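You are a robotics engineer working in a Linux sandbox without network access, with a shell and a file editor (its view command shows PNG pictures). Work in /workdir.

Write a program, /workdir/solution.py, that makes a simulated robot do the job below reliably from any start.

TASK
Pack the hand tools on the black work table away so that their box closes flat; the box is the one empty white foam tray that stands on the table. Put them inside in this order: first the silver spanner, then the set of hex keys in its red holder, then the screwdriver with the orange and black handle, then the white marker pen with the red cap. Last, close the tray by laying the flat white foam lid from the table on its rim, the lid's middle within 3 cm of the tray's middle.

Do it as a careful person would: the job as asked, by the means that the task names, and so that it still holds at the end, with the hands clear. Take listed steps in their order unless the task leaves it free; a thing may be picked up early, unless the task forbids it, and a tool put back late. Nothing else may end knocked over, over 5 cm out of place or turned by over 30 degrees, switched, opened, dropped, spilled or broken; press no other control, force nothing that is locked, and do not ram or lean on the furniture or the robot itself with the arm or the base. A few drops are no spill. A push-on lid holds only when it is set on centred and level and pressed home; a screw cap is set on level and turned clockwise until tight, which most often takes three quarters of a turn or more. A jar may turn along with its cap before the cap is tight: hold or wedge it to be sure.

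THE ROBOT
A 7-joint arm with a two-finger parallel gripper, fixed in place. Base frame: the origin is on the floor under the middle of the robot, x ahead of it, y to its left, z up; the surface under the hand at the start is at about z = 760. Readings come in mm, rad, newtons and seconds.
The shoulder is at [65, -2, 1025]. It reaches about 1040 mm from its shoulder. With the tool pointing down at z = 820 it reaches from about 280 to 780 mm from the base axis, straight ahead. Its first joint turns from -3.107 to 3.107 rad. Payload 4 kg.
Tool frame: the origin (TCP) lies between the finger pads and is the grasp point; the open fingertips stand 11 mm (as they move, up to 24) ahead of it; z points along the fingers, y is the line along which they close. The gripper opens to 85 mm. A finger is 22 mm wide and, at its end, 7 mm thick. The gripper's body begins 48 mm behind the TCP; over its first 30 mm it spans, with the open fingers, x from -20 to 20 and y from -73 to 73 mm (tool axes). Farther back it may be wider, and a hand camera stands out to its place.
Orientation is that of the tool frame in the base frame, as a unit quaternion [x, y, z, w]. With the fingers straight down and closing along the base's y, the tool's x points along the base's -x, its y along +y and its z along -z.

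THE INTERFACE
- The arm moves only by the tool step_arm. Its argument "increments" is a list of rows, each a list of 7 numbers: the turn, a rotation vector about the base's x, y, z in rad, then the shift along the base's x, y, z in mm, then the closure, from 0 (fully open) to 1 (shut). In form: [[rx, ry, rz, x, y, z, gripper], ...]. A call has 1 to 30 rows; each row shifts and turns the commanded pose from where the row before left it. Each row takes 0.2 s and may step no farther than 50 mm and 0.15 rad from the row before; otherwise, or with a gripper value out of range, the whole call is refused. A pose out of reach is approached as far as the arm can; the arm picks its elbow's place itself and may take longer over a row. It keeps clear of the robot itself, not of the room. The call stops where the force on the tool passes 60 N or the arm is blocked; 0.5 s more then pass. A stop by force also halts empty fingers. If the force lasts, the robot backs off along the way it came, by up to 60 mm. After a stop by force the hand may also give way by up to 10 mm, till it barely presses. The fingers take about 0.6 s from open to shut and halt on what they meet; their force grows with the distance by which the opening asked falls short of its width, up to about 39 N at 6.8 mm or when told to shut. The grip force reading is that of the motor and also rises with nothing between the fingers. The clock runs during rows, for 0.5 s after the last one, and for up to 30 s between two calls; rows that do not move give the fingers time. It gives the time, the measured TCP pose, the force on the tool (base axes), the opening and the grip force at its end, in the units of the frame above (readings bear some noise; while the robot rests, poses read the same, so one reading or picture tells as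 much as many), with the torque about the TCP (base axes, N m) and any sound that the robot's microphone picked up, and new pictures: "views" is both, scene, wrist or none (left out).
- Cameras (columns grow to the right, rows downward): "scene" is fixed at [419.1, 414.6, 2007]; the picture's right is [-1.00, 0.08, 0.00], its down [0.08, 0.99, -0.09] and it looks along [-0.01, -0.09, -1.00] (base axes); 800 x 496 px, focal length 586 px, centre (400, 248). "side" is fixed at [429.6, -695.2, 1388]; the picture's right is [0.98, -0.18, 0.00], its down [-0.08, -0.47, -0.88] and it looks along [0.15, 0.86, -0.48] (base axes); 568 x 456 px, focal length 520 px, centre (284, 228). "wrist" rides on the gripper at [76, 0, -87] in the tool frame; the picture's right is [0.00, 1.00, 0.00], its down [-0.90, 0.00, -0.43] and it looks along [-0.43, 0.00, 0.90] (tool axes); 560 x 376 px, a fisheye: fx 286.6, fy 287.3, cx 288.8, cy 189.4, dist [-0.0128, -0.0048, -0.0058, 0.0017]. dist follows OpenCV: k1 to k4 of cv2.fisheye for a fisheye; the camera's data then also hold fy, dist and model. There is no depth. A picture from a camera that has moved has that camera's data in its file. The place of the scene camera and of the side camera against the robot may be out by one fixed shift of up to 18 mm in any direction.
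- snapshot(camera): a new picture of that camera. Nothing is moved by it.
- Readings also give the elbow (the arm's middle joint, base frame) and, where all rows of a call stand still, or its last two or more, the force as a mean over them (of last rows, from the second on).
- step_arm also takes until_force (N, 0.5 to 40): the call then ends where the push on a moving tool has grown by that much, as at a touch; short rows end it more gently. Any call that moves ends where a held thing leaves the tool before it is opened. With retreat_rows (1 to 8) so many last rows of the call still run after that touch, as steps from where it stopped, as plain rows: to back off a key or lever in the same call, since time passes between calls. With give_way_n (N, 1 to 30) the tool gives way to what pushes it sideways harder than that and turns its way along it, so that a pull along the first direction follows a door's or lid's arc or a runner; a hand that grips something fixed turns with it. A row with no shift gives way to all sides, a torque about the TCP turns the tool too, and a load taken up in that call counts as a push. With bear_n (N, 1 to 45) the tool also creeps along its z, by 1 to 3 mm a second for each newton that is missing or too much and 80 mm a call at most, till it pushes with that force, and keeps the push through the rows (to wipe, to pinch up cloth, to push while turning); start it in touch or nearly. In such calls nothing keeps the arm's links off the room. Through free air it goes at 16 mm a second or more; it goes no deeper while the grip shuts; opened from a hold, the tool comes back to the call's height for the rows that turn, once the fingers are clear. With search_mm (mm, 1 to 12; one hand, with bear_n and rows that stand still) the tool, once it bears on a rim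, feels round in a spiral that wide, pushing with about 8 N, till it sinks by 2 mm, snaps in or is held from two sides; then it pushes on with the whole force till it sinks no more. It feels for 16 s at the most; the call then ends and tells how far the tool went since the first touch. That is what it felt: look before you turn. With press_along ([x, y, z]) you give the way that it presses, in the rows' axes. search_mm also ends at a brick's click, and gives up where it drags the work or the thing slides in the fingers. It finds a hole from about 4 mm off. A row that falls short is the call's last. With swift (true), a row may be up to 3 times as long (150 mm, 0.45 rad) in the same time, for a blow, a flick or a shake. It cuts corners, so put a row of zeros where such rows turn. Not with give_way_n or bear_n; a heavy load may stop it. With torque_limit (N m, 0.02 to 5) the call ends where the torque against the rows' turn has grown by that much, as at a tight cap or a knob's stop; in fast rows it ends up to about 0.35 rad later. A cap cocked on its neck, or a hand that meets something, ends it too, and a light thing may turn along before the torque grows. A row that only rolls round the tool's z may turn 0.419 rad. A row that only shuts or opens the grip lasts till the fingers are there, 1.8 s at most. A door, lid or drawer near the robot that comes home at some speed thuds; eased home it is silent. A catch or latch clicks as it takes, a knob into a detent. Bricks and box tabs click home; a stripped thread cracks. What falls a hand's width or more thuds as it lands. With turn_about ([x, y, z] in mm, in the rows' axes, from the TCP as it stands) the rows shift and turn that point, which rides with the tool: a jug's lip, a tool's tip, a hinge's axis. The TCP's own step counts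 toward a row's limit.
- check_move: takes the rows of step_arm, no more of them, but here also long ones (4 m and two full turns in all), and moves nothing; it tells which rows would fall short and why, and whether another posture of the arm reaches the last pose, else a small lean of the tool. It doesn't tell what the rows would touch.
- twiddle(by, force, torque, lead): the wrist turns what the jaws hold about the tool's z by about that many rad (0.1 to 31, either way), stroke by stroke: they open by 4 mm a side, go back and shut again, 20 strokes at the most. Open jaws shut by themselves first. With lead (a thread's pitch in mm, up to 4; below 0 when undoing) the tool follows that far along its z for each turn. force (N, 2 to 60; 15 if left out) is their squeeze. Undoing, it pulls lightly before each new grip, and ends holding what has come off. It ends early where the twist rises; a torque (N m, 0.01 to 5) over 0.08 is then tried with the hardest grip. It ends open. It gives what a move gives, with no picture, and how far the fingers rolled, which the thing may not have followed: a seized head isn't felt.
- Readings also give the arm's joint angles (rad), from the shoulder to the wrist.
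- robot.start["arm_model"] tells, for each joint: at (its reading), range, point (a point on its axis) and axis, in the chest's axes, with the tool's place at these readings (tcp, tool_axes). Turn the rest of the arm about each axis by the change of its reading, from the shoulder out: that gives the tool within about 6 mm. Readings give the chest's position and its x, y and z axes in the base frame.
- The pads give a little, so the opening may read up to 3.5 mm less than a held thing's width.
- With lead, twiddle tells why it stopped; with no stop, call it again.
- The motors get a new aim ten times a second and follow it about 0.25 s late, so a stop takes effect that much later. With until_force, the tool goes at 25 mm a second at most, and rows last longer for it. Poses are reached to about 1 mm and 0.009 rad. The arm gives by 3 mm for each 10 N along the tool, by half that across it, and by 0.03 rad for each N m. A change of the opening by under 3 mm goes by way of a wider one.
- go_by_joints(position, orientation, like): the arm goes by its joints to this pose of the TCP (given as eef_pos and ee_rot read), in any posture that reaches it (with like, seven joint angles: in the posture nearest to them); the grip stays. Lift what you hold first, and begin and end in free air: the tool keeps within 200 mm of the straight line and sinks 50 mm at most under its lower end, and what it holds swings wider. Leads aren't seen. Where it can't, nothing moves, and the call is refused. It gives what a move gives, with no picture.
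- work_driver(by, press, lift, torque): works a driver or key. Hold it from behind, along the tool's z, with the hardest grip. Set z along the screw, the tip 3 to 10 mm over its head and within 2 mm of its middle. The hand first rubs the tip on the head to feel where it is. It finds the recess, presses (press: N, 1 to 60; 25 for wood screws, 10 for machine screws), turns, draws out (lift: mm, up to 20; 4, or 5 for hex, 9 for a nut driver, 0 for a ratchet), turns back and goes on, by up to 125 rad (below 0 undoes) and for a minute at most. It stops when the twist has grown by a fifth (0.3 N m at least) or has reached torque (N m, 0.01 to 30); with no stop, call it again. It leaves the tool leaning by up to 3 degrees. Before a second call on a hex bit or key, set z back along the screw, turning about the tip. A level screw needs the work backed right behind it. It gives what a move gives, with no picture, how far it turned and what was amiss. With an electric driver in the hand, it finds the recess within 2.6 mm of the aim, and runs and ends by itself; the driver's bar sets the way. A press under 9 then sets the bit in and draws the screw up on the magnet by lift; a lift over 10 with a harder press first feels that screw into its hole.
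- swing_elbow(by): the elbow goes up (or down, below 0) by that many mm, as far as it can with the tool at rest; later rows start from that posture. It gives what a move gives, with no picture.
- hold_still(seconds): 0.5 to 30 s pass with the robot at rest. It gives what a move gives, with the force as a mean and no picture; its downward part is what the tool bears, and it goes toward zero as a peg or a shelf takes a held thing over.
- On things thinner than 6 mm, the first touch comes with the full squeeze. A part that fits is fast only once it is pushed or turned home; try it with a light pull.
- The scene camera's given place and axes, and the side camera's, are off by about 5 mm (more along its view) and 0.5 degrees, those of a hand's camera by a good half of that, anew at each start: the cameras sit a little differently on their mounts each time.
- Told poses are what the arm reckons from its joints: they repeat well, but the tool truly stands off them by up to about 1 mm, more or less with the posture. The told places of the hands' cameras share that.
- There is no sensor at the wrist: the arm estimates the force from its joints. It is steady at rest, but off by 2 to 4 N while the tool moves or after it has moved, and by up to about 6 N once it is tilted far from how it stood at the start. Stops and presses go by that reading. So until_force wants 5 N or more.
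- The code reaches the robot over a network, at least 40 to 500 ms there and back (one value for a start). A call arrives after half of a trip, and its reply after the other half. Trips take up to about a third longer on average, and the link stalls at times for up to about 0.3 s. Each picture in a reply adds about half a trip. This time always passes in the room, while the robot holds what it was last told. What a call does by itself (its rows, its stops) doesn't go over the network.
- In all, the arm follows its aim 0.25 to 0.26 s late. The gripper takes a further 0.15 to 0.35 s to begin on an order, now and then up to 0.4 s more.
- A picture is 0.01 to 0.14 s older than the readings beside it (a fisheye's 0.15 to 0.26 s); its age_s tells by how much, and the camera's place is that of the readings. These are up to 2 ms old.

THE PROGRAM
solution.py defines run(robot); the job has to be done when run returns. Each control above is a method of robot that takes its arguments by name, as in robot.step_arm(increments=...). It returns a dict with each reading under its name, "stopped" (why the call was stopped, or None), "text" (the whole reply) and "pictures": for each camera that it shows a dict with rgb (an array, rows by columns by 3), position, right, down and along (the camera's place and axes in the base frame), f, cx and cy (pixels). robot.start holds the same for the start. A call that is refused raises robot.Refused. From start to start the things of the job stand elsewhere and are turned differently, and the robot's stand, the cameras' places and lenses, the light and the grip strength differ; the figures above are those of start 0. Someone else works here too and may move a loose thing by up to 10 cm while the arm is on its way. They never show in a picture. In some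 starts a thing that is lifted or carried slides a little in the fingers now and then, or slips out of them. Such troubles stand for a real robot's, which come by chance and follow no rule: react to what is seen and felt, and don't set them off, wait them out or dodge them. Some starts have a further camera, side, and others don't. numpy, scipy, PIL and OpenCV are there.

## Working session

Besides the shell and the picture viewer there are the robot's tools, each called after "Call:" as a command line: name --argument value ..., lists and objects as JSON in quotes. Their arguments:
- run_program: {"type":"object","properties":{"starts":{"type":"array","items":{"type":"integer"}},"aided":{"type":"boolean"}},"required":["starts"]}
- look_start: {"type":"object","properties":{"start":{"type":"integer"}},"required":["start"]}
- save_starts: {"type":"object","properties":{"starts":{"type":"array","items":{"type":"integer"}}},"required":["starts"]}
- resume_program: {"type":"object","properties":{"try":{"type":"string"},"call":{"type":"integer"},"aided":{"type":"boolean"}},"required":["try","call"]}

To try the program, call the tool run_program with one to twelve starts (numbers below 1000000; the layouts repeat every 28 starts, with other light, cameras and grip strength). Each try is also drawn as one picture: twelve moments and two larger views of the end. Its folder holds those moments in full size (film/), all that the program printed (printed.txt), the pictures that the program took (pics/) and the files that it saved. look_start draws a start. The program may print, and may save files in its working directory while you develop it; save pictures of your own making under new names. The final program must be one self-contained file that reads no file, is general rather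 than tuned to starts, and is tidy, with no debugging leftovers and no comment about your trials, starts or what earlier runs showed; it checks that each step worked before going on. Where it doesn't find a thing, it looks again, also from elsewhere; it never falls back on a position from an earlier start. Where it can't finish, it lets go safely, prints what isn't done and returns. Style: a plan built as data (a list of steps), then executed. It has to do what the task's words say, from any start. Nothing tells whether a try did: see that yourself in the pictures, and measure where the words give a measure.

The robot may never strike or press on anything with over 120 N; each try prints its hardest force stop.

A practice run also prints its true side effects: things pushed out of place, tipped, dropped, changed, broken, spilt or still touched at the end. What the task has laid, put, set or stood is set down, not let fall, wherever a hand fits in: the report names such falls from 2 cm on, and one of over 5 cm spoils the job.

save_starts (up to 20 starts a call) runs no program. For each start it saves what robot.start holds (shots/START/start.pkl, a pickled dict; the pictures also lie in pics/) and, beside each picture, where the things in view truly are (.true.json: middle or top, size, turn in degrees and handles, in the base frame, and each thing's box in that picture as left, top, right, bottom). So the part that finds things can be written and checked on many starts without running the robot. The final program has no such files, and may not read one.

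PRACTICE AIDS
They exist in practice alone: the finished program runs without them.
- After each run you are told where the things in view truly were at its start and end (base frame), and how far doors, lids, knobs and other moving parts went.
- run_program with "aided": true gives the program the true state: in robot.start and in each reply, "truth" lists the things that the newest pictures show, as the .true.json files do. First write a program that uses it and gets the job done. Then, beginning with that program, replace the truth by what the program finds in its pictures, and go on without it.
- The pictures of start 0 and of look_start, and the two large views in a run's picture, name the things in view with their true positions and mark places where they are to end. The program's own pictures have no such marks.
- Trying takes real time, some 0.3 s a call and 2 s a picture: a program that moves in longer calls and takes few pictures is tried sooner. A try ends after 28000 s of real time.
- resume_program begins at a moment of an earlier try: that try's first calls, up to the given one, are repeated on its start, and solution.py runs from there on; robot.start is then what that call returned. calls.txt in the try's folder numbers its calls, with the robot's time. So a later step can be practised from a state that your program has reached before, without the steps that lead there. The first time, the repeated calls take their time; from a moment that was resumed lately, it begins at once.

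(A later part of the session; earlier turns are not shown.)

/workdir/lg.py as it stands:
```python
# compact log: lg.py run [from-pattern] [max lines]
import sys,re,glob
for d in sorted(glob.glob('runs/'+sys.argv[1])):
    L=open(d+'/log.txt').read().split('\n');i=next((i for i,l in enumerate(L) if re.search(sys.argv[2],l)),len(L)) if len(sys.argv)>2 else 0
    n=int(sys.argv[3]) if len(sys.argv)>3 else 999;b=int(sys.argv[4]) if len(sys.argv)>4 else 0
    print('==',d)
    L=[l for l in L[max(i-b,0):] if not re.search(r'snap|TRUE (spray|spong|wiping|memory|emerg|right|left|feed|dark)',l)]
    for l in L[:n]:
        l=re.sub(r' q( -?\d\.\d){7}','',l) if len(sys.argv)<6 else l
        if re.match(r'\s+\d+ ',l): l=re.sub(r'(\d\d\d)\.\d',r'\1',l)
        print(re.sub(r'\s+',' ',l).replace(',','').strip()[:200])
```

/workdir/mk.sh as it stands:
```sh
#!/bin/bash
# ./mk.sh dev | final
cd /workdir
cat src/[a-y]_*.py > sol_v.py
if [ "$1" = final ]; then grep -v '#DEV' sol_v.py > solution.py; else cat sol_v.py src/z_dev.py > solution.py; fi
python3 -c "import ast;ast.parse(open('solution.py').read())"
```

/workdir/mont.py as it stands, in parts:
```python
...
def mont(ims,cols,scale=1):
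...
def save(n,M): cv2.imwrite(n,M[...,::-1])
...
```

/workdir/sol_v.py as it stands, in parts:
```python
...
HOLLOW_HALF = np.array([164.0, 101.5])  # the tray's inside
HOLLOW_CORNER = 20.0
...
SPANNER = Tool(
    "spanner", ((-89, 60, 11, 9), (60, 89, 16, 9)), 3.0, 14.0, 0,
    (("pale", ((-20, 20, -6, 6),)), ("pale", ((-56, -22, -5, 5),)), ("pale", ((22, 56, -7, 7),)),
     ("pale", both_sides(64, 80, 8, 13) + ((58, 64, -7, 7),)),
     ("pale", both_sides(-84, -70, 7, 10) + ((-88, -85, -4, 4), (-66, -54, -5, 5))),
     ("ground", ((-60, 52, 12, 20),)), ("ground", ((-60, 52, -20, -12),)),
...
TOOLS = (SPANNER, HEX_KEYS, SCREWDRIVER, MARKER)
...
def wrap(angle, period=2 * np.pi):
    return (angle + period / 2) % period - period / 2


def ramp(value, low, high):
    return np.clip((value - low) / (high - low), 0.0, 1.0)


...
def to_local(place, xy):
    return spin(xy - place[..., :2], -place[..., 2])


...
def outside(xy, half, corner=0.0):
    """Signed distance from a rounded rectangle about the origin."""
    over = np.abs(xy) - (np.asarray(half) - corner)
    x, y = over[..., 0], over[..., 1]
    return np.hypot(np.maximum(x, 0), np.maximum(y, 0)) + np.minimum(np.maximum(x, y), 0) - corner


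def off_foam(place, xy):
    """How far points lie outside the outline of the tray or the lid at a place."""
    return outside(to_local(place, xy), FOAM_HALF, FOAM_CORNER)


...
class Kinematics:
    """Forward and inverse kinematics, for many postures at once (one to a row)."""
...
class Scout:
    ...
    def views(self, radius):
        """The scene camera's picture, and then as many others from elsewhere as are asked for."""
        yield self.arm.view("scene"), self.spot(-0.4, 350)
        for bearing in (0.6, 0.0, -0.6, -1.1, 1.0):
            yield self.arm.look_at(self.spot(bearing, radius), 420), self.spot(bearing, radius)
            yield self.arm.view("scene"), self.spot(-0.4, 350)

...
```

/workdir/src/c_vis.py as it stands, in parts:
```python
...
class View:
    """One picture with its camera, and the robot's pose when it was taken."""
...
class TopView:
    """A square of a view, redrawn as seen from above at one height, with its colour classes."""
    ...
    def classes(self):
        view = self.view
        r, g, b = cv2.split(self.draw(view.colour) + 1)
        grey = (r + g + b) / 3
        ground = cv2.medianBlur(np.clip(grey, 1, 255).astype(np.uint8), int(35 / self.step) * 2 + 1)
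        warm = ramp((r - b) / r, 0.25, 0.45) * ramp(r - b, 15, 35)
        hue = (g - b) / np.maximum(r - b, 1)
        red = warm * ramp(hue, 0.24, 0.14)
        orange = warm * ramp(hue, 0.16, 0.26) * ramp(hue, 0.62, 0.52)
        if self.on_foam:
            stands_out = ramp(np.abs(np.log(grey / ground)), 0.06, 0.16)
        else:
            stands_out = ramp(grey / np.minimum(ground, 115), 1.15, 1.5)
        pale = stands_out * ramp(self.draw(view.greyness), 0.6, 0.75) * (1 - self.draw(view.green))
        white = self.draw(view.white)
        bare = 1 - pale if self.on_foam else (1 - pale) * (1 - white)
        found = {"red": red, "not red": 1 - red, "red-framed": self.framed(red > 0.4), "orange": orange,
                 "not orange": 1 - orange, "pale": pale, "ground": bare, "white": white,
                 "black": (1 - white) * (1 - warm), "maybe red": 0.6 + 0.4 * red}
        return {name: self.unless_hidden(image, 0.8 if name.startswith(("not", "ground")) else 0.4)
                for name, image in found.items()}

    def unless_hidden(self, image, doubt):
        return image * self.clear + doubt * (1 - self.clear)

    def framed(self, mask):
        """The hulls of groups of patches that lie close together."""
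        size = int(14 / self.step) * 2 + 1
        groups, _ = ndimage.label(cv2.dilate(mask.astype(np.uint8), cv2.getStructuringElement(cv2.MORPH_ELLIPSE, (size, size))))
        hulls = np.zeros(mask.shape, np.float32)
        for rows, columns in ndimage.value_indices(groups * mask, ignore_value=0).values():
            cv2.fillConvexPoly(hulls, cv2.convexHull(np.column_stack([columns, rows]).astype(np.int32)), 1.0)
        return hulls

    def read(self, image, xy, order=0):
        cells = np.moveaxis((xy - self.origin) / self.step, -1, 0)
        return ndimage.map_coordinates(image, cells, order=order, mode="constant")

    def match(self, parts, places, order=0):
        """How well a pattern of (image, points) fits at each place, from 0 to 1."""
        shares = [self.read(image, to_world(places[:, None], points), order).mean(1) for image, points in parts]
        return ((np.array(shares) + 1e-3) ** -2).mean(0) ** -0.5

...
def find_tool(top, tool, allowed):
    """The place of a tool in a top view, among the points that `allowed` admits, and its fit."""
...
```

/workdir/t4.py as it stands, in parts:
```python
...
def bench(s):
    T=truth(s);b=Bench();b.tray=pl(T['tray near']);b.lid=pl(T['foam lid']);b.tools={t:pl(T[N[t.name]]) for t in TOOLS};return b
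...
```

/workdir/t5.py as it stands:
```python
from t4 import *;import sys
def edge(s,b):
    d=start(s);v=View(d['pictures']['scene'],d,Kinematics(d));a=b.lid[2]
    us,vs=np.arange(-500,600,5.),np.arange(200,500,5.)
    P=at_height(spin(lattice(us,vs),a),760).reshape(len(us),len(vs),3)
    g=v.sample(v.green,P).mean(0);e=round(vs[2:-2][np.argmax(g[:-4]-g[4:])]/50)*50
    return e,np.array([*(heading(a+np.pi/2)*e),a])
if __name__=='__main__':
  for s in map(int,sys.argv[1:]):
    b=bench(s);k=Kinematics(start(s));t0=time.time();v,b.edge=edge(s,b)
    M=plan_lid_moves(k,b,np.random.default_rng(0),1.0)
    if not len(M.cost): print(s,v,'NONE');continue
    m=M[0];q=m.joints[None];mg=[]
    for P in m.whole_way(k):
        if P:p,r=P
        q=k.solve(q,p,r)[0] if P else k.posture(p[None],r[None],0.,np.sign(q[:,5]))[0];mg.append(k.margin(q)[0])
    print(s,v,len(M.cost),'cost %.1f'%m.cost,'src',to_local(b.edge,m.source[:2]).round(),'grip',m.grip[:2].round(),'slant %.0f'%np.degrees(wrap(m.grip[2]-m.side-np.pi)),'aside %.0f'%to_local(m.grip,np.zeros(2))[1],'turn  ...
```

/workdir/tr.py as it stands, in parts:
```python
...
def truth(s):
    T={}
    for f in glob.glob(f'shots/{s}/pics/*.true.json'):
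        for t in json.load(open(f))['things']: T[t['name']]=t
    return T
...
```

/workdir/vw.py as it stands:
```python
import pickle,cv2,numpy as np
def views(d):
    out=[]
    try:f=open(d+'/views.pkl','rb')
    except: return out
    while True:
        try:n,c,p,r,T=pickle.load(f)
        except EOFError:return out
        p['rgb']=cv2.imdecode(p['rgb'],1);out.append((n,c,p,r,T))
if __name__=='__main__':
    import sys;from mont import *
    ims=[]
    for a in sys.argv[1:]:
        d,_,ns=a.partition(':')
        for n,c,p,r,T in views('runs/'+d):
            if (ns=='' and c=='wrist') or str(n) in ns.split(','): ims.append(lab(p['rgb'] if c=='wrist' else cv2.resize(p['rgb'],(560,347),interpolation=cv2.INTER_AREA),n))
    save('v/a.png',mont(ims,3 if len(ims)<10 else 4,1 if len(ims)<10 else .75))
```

View /workdir/v/a.png

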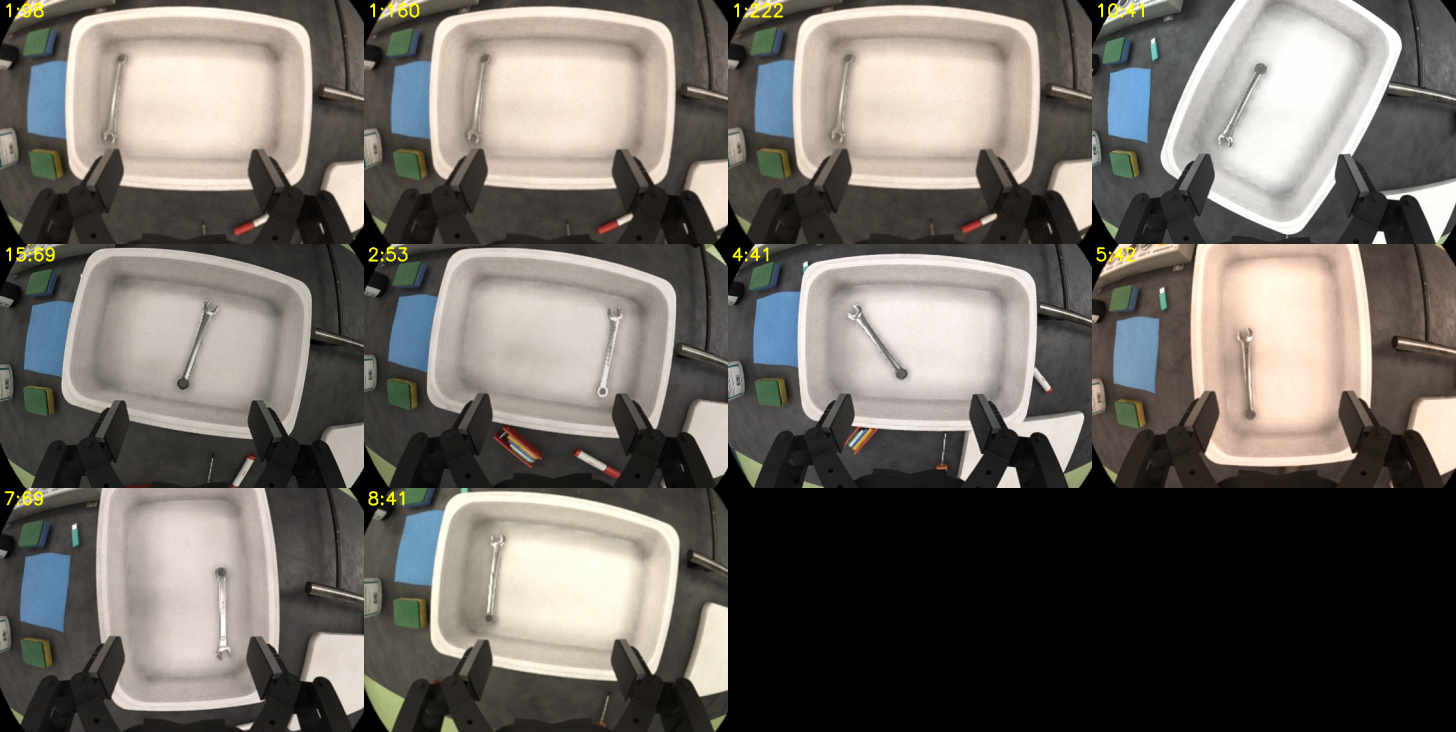

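```bash
cd /workdir && cat > t7.py <<'E'
import glob,re,sys,time;from sol_v import *;from vw import views
exec(open('src/z_dev.py').read().split('\n')[-2]) if 0 else None
K=Kinematics(eval(open('src/z_dev.py').read().split('KSTART= ')[1]))
for d in sorted(glob.glob('runs/014_*')):
    V={n:(c,p,r,T) for n,c,p,r,T in views(d)};n=None;k=0;o=[]
    for l in open(d+'/log.txt'):
        m=re.match(r'\s+(\d+) snap',l)
        if m:n=int(m[1])
        if l.startswith('foam') and k<2:
            pl=np.array(re.search(r'\[(.*?)\]',l)[1].split(),float);c,p,r,T=V[n];v=View(p,r,K)
            inh=lambda xy:-outside(to_local(pl,xy),HOLLOW_HALF,HOLLOW_CORNER)
            S=[('floor',781,lambda xy:inh(xy)>5),('rim',865,lambda xy:(inh(xy)<50)&(off_foam(pl,xy)<50))] if k==0 else [('lid',786,lambda xy:off_foam(pl,xy)<-10)]
            for nm,z,al in S:
                o.append(nm+' '+' '.join('%.2f'%find_tool(TopView(v,pl,300,z+t.height/2,1.5,True),t,al)[1] for t in TOOLS))
            k+=1
    print(d,' | '.join(o))
E
./mk.sh; time python3 t7.py
```

```text
runs/014_start1 floor 0.54 0.00 0.00 0.00 | rim 0.84 0.00 0.00 0.00 | lid 0.47 0.00 0.00 0.00
runs/014_start10 floor 0.56 0.00 0.00 0.00 | rim 0.84 0.00 0.00 0.00 | lid 0.73 0.00 0.00 0.00
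runs/014_start15 floor 0.40 0.00 0.00 0.00 | rim 0.80 0.00 0.00 0.00 | lid 0.72 0.00 0.00 0.00
runs/014_start2 floor 0.69 0.00 0.00 0.00 | rim 0.83 0.78 0.40 0.69 | lid 0.58 0.00 0.00 0.00
runs/014_start4 floor 0.49 0.00 0.00 0.00 | rim 0.83 0.62 0.50 0.61 | lid 0.69 0.00 0.00 0.00
runs/014_start5 floor 0.54 0.00 0.00 0.00 | rim 0.80 0.00 0.57 0.00 | lid 0.41 0.00 0.00 0.00
runs/014_start7 floor 0.56 0.00 0.00 0.00 | rim 0.81 0.00 0.00 0.00 | lid 0.67 0.00 0.00 0.00
runs/014_start8 floor 0.51 0.00 0.00 0.00 | rim 0.79 0.00 0.00 0.00 | lid 0.70 0.00 0.00 0.00
real	0m23.507s
user	0m21.661s
sys	0m2.308s
```

```bash
cd /workdir && python3 - <<'E'
import re
s=open('src/c_vis.py').read()
s=s.replace('''        ground = cv2.medianBlur(np.clip(grey, 1, 255).astype(np.uint8), int(35 / self.step) * 2 + 1)
''','')
s=s.replace('''            stands_out = ramp(np.abs(np.log(grey / ground)), 0.06, 0.16)
        else:
''','''            shade = 1 - grey / cv2.morphologyEx(cv2.blur(grey, (3, 3)), cv2.MORPH_CLOSE, self.disc(14))
            stands_out = ramp(cv2.morphologyEx(shade, cv2.MORPH_CLOSE, self.disc(6)), 0.08, 0.2)
        else:
            ground = cv2.medianBlur(np.clip(grey, 1, 255).astype(np.uint8), len(self.disc(35)))
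''')
s=s.replace('''        size = int(14 / self.step) * 2 + 1
        groups, _ = ndimage.label(cv2.dilate(mask.astype(np.uint8), cv2.getStructuringElement(cv2.MORPH_ELLIPSE, (size, size))))
''','''        groups, _ = ndimage.label(cv2.dilate(mask.astype(np.uint8), self.disc(14)))
''')
s=s.replace('''    def unless_hidden(''','''    def disc(self, radius):
        size = int(radius / self.step) * 2 + 1
        return cv2.getStructuringElement(cv2.MORPH_ELLIPSE, (size, size))

    def unless_hidden(''')
open('src/c_vis.py','w').write(s)
s=open('t7.py').read()
s=s.replace("    print(d,","""            if k==1: tr=pl
        if l.startswith('  on foam spanner') and k<3:
            k=3;c,p,r,T=V[n];v=View(p,r,K);q,f=find_tool(TopView(v,tr,250,785,1.5,True),SPANNER,lambda xy:outside(to_local(tr,xy),HOLLOW_HALF,HOLLOW_CORNER)<-5)
            t=T['spanner'];t=np.array([t[0],t[1],np.radians(t[3])]);o.append('TRUE %.2f %s %d'%(f,to_local(t,q[:2]).round(),np.degrees(wrap(q[2]-t[2]))))
    print(d,""").replace("for t in TOOLS","for t in TOOLS[:1]")
open('t7.py','w').write(s)
E
./mk.sh; time python3 t7.py
```

```text
runs/014_start1 floor 0.00 | rim 0.84 | lid 0.00 | TRUE 0.90 [-2. -5.] 0
runs/014_start10 floor 0.00 | rim 0.76 | lid 0.00 | TRUE 0.93 [ 5. -7.] 0
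runs/014_start15 floor 0.00 | rim 0.81 | lid 0.00 | TRUE 0.94 [-1. -2.] 0
runs/014_start2 floor 0.00 | rim 0.85 | lid 0.00 | TRUE 0.90 [5. 5.] 0
runs/014_start4 floor 0.00 | rim 0.67 | lid 0.00 | TRUE 0.93 [6. 2.] -1
runs/014_start5 floor 0.00 | rim 0.71 | lid 0.00 | TRUE 0.95 [6. 1.] 0
runs/014_start7 floor 0.00 | rim 0.64 | lid 0.00 | TRUE 0.71 [ 3. -6.] 1
runs/014_start8 floor 0.00 | rim 0.52 | lid 0.00 | TRUE 0.90 [ 3. -3.] 2
real	0m5.385s
user	0m5.502s
sys	0m0.183s
```

```bash
cd /workdir && python3 - <<'E'
s=open('src/c_vis.py').read()
s=s.replace('''            shade = 1 - grey / cv2.morphologyEx(cv2.blur(grey, (3, 3)), cv2.MORPH_CLOSE, self.disc(14))
            stands_out = ramp(cv2.morphologyEx(shade, cv2.MORPH_CLOSE, self.disc(6)), 0.08, 0.2)
''','''            shade = 1 - grey / cv2.morphologyEx(cv2.blur(grey, (3, 3)), cv2.MORPH_CLOSE, self.disc(14))
            stands_out = ramp(cv2.morphologyEx(shade, cv2.MORPH_CLOSE, self.disc(9)), 0.07, 0.18)
''')
open('src/c_vis.py','w').write(s)
E
./mk.sh; time python3 t7.py; python3 lg.py 014_start15 "PLAN screwdriver" 30 | cut -c1-120
```

```text
runs/014_start1 floor 0.00 | rim 0.86 | lid 0.00 | TRUE 0.91 [-2. -5.] 0
runs/014_start10 floor 0.00 | rim 0.58 | lid 0.00 | TRUE 0.93 [ 5. -7.] 0
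runs/014_start15 floor 0.00 | rim 0.85 | lid 0.00 | TRUE 0.95 [-1. -2.] 0
runs/014_start2 floor 0.00 | rim 0.88 | lid 0.00 | TRUE 0.93 [4. 4.] 0
runs/014_start4 floor 0.00 | rim 0.77 | lid 0.00 | TRUE 0.94 [6. 2.] -1
runs/014_start5 floor 0.00 | rim 0.74 | lid 0.00 | TRUE 0.95 [6. 1.] 0
runs/014_start7 floor 0.00 | rim 0.69 | lid 0.00 | TRUE 0.89 [-1. -4.] 0
runs/014_start8 floor 0.00 | rim 0.61 | lid 0.00 | TRUE 0.91 [ 2. -2.] 1
== runs/014_start15
PLAN screwdriver -60.0 [ 0. 0. 0. -30.] 63.0 [656.39 640.9 8.39]
113 step 3 234 [372 314 935] F [0 2 2] w 63.2 0
114 step 4 236 [371 315 855] F [0 0 0] w 63.2 0
115 step 1 237 [371 314 855] F [1 1 0] w 63.2 0
hover [410.81 353.71 0.78] 0.8603646
117 step 1 239 [367 311 830] F [1 0 0] w 63.2 0
118 step 16 uf 243 [367 311 785] F [1 0 1] w 63.2 0
119 step 3 245 [367 311 785] F [1 2 1] w 33.1 23
120 step 3 247 [367 311 820] F [0 0 1] w 33.1 23
TRUE cross screwd [417 361 810 45 0]
121 step 3 249 [368 312 935] F [0 0 1] w 0.0 18 stopped in row 3: the held thing left the tool; the commanded pose is
TRUE cross screwd [422 364 775 47 22]
SETBACK a move was cut short (stopped in row 3: the held thing left the tool; the commanded pose is now the measured one
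122 step 1 250 [371 313 934] F [0 1 1] w 0.0 19
SETBACK the screwdriver is not between the fingers
124 step 3 252 [381 325 945] F [1 2 1] w 85.2 0
125 step 1 253 [382 325 945] F [0 0 2] w 85.2 0
see screwdriver [418.71 360.77 0.84] 0.97
see marker pen [486.69 327.59 3.65] 0.96
PLAN screwdriver -60.0 [ 0. 0. -10. -30.] 53.0 [656.39 640.9 8.39]
127 step 4 257 [368 325 936] F [2 0 3] w 53.2 0
128 step 4 259 [368 325 855] F [1 -1 2] w 53.2 0
129 step 1 260 [367 325 856] F [1 -2 2] w 53.2 0
hover [415.24 357.5 0.85] 0.8744711
131 step 1 262 [368 319 833] F [1 0 2] w 53.2 0
132 step 16 uf 266 [374 313 788] F [2 1 1] w 53.2 0
133 step 3 268 [374 313 788] F [2 0 2] w 34.5 23
134 step 3 269 [369 316 823] F [0 1 1] w 34.1 23
TRUE cross screwd [419 367 810 48 21]
135 step 3 271 [369 316 935] F [1 1 1] w 34.1 23
real	0m7.567s
user	0m7.574s
sys	0m0.293s
```

```bash
cd /workdir && cat t4.py; grep -n "def edge" -A8 t5.py; cat tr.py | head -20
```

```text
from sol_v import *;from tr import *;import time;from mont import *
N={'spanner':'spanner','hex key set':'hex key set','screwdriver':'cross screwdriver','marker pen':'marker pen'}
def pl(t): return np.array([*t.get('centre',t.get('top'))[:2],np.radians(t['yaw'])])
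def bench(s):
    T=truth(s);b=Bench();b.tray=pl(T['tray near']);b.lid=pl(T['foam lid']);b.tools={t:pl(T[N[t.name]]) for t in TOOLS};return b
if __name__=='__main__':
  ims=[]
  for s in range(28):
    b=bench(s);k=Kinematics(start(s));t0=time.time();o=f'{s}'
    im=np.full((240,360,3),255,np.uint8);cv2.rectangle(im,(16,19),(344,221),(0,0,0))
    P=lambda xy:(to_local(b.tray,xy)*[1,-1]+[180,120]).astype(np.int32)
    cv2.line(im,(180,120),tuple(map(int,P(np.zeros(2)))),(200,200,200))
    for i,t in enumerate(TOOLS):
        try:g,r,p=plan_berth(k,b,plan_grasps(k,b,t),[plan_grasps(k,b,x) for x in TOOLS[i+1:]])
        except Setback: o+=' | FAIL';continue
        o+=f' | x{g.x-t.grip_x:.0f} p{np.degrees(g.pitch):.0f} r{np.degrees(g.roll):.0f} o{g.opening-t.grip_width:.0f} c{g.cost:.1f} R{np.degrees(r):.0f}'
        b.tools[t]=p
        for x0,x1,h,_ in t.blocks: cv2.fillConvexPoly(im,P(to_world(p,np.array([[x0,-h],[x0,h],[x1,h],[x1,-h]]))),[(128,128,128),(200,0,0),(255,128,0),(0,0,255)][i])
        for y in(-1,1):cv2.circle(im,tuple(map(int,P(to_world(p,np.array([g.x,y*(t.grip_width/2+11)]))))),11,(0,0,0))
    print(o,round(time.time()-t0,1));ims.append(lab(im,s))
  save('v/a.png',mont(ims,6,.7))
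2:def edge(s,b):
3-    d=start(s);v=View(d['pictures']['scene'],d,Kinematics(d));a=b.lid[2]
4-    us,vs=np.arange(-500,600,5.),np.arange(200,500,5.)
5-    P=at_height(spin(lattice(us,vs),a),760).reshape(len(us),len(vs),3)
6-    g=v.sample(v.green,P).mean(0);e=round(vs[2:-2][np.argmax(g[:-4]-g[4:])]/50)*50
7-    return e,np.array([*(heading(a+np.pi/2)*e),a])
8-if __name__=='__main__':
9-  for s in map(int,sys.argv[1:]):
10-    b=bench(s);k=Kinematics(start(s));t0=time.time();v,b.edge=edge(s,b)
import json,pickle,glob,numpy as np
def truth(s):
    T={}
    for f in glob.glob(f'shots/{s}/pics/*.true.json'):
        for t in json.load(open(f))['things']: T[t['name']]=t
    return T
def start(s): return pickle.load(open(f'shots/{s}/start.pkl','rb'))
if __name__=='__main__':
  names=set()
  for s in range(40):
    T=truth(s);d=start(s);names|=set(T)
    a=np.radians(T['foam lid']['yaw']);R=np.array([[np.cos(a),np.sin(a)],[-np.sin(a),np.cos(a)]])
    print(s,T['foam lid']['yaw'],' | '.join(f"{n[:4]} {(R@np.array(t.get('centre',t.get('top'))[:2])).round().astype(int).tolist()} {int((t.get('yaw',np.nan)-np.degrees(a)+90)%180-90) if 'yaw' in t else None}" for n,t in sorted(T.items()) if n not in('white tray','tray near')))
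  print(names); print(truth(20)); print(truth(1))
```

View /workdir/start0/pics/000_scene.png

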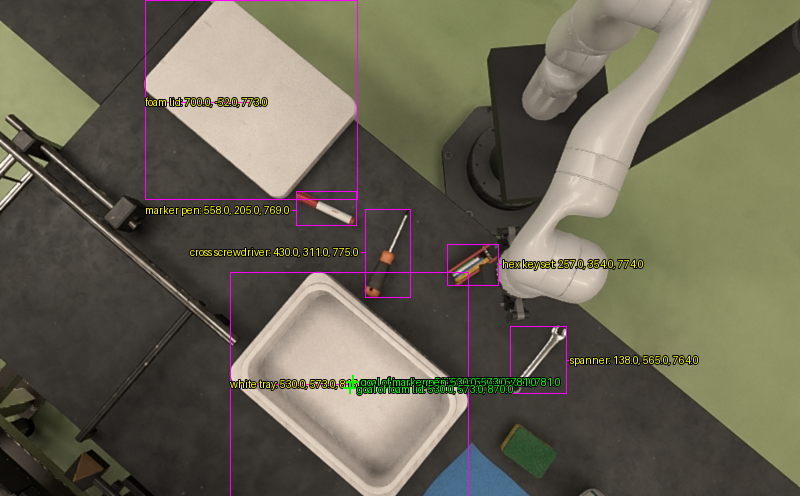

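```bash
cd /workdir && cat > t8.py <<'E'
from t4 import *;from t5 import edge
from collections import defaultdict
D=defaultdict(list)
for s in range(28):
    b=bench(s);v,b.edge=edge(s,b);T=truth(s);u0=to_local(b.edge,b.lid[:2])[0]
    for n,t in T.items():
        c=np.array(t.get('centre',t.get('top')));q=to_local(b.edge,c[:2]);D[n].append([q[0],q[1],c[2],*(t.get('size') or [0,0,0])[:3],off_foam(b.tray,c[:2])])
for n,a in D.items():
    a=np.array(a);print(n[:18].ljust(18),len(a),'u',a[:,0].min().round(),a[:,0].max().round(),'d',a[:,1].min().round(),a[:,1].max().round(),'z',a[0,2].round(),a[0,3:6].round(),'offtray',a[:,6].min().round(),a[:,6].max().round())
E
python3 t8.py
```

```text
spanner            28 u -481.0 -131.0 d 29.0 217.0 z 764.0 [174.  30.   9.] offtray 122.0 445.0Traceback (most recent call last):
  File "/workdir/t8.py", line 9, in <module>
    a=np.array(a);print(n[:18].ljust(18),len(a),'u',a[:,0].min().round(),a[:,0].max().round(),'d',a[:,1].min().round(),a[:,1].max().round(),'z',a[0,2].round(),a[0,3:6].round(),'offtray',a[:,6].min().round(),a[:,6].max().round())
                                                                                                                                                                                          ~^^^^^
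IndexError: index 6 is out of bounds for axis 1 with size 6
```

```bash
cd /workdir && sed -i "s/\*(t.get('size') or \[0,0,0\])\[:3\]/*(list(t.get('size') or [])+[0,0,0])[:3]/" t8.py && python3 t8.py; python3 vw.py 014_start1:44,47; python3 lg.py 014_start1 "42 step" 3 0 q
```

```text
spanner            28 u -481.0 -131.0 d 29.0 217.0 z 764.0 [174.  30.   9.] offtray 122.0 445.0
tray near          28 u -93.0 90.0 d 396.0 497.0 z 781.0 [328. 203.   0.] offtray -138.0 -138.0
hex key set        28 u -310.0 2.0 d 47.0 258.0 z 774.0 [105.  36.  28.] offtray 65.0 287.0
cross screwdriver  28 u -108.0 196.0 d 40.0 197.0 z 775.0 [204.  34.  31.] offtray 65.0 255.0
marker pen         28 u -57.0 337.0 d 25.0 377.0 z 769.0 [135.  20.  18.] offtray 79.0 315.0
foam lid           28 u 337.0 637.0 d 103.0 297.0 z 773.0 [400. 275.  26.] offtray 213.0 510.0
rim of the white t 28 u -93.0 90.0 d 396.0 497.0 z 870.0 [400. 275.   0.] offtray -138.0 -138.0
white tray         9 u -80.0 5.0 d 396.0 496.0 z 815.0 [400. 275. 110.] offtray -138.0 -138.0
sponge             3 u -400.0 -400.0 d 305.0 305.0 z 776.0 [0. 0. 0.] offtray 170.0 196.0
== runs/014_start1
42 step 13 64.3 [55.0 783 939] F [0 2 -1] w 85.1 0 q 1.6 1.0 0.0 0.7 -0.0 1.1 0.0
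TRUE lid [282 1047 923 -65 0]
TRUE ink bottle [282 1047 844 -65 0]
```

View /workdir/v/a.png

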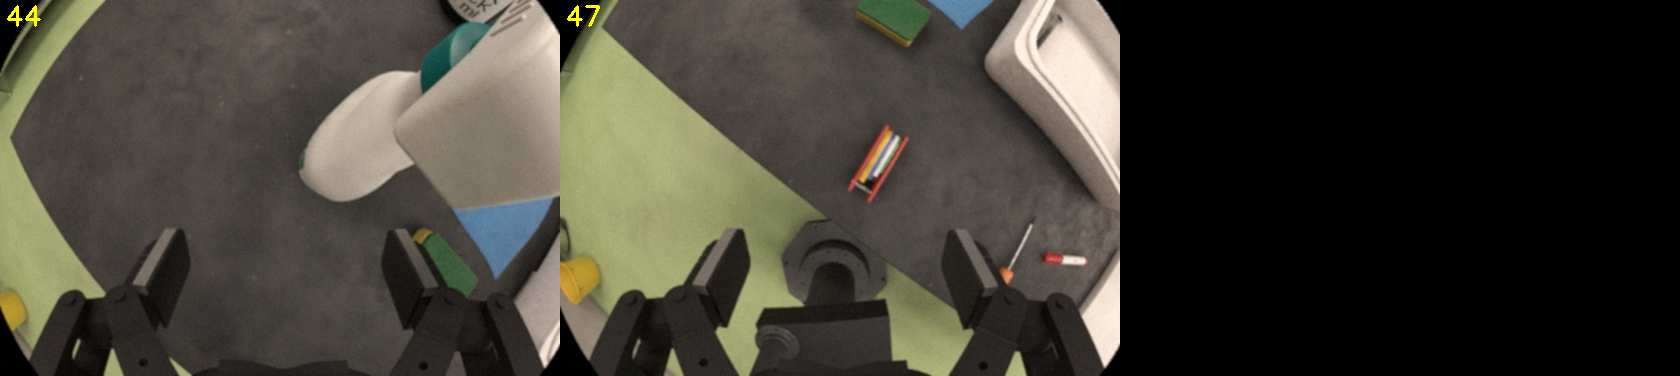

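```bash
cd /workdir && cat > t8.py <<'E'
from t4 import *;from t5 import edge
import re,glob;from vw import views
for s in (1,2,4):
    b=bench(s);v,b.edge=edge(s,b);T=views(f'runs/014_start{s}')[-1][4]
    print(s,v,[(n[:14],to_local(b.edge,np.array(t[:2])).round().astype(int).tolist(),int(t[2])) for n,t in T.items() if s==1 or 'spray' in n])
o=[]
for s in range(28):
    b=bench(s);v,b.edge=edge(s,b);o.append((s,v,*to_local(b.edge,b.tools[SPANNER][:2]).round().astype(int).tolist()))
print(sorted(o,key=lambda x:np.hypot(x[2]+520,x[3]-380))[:6])
E
python3 t8.py | sed "s/[',]//g"; python3 - <<'E'
import sys;sys.path.insert(0,'/workdir')
import os;os.chdir('/workdir')
import re,glob;from vw import views;from mont import *
ims=[]
for d in sorted(glob.glob('runs/014_*')):
    V={n:p for n,c,p,r,T in views(d)};k=0
    for l in open(d+'/log.txt'):
        m=re.match(r'\s+(\d+) snap',l)
        if m:n=int(m[1])
        if l.startswith('edge'):
            k+=1
            if k==3: ims.append(lab(V[n]['rgb'],d[-2:]))
save('v/a.png',mont(ims,4,.6))
E
```

```text
1 350 [(spanner [-141 467] 785) (hex key set [-229 110] 774) (cross screwdri [66 117] 775) (marker pen [185 211] 769) (foam lid [555 214] 773) (rim of the whi [-4 475] 870) (sponge [-351 305] 776) (spray bottle t [-520 367] 985) (spray bottle [-520 330] 895) (wiping cloth [-338 463] 761) (memory stick [-240 593] 764) (emergency stop [-225 735] 868) (right feed but [-286 722] 839) (nozzle sponge [-390 607] 776) (left feed butt [-335 722] 839) (load button [-385 721] 839) (feed direction [-224 822] 843) (lid [-541 590] 923) (ink bottle [-541 590] 844)]
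2 350 [(spray bottle [-620 330] 895) (spray bottle t [-620 366] 985)]
4 350 [(spray bottle t [-520 367] 985) (spray bottle [-520 330] 895)]
[(14 300 -481 168) (6 350 -388 164) (16 300 -410 141) (13 350 -378 155) (5 350 -284 217) (20 350 -432 102)]
```

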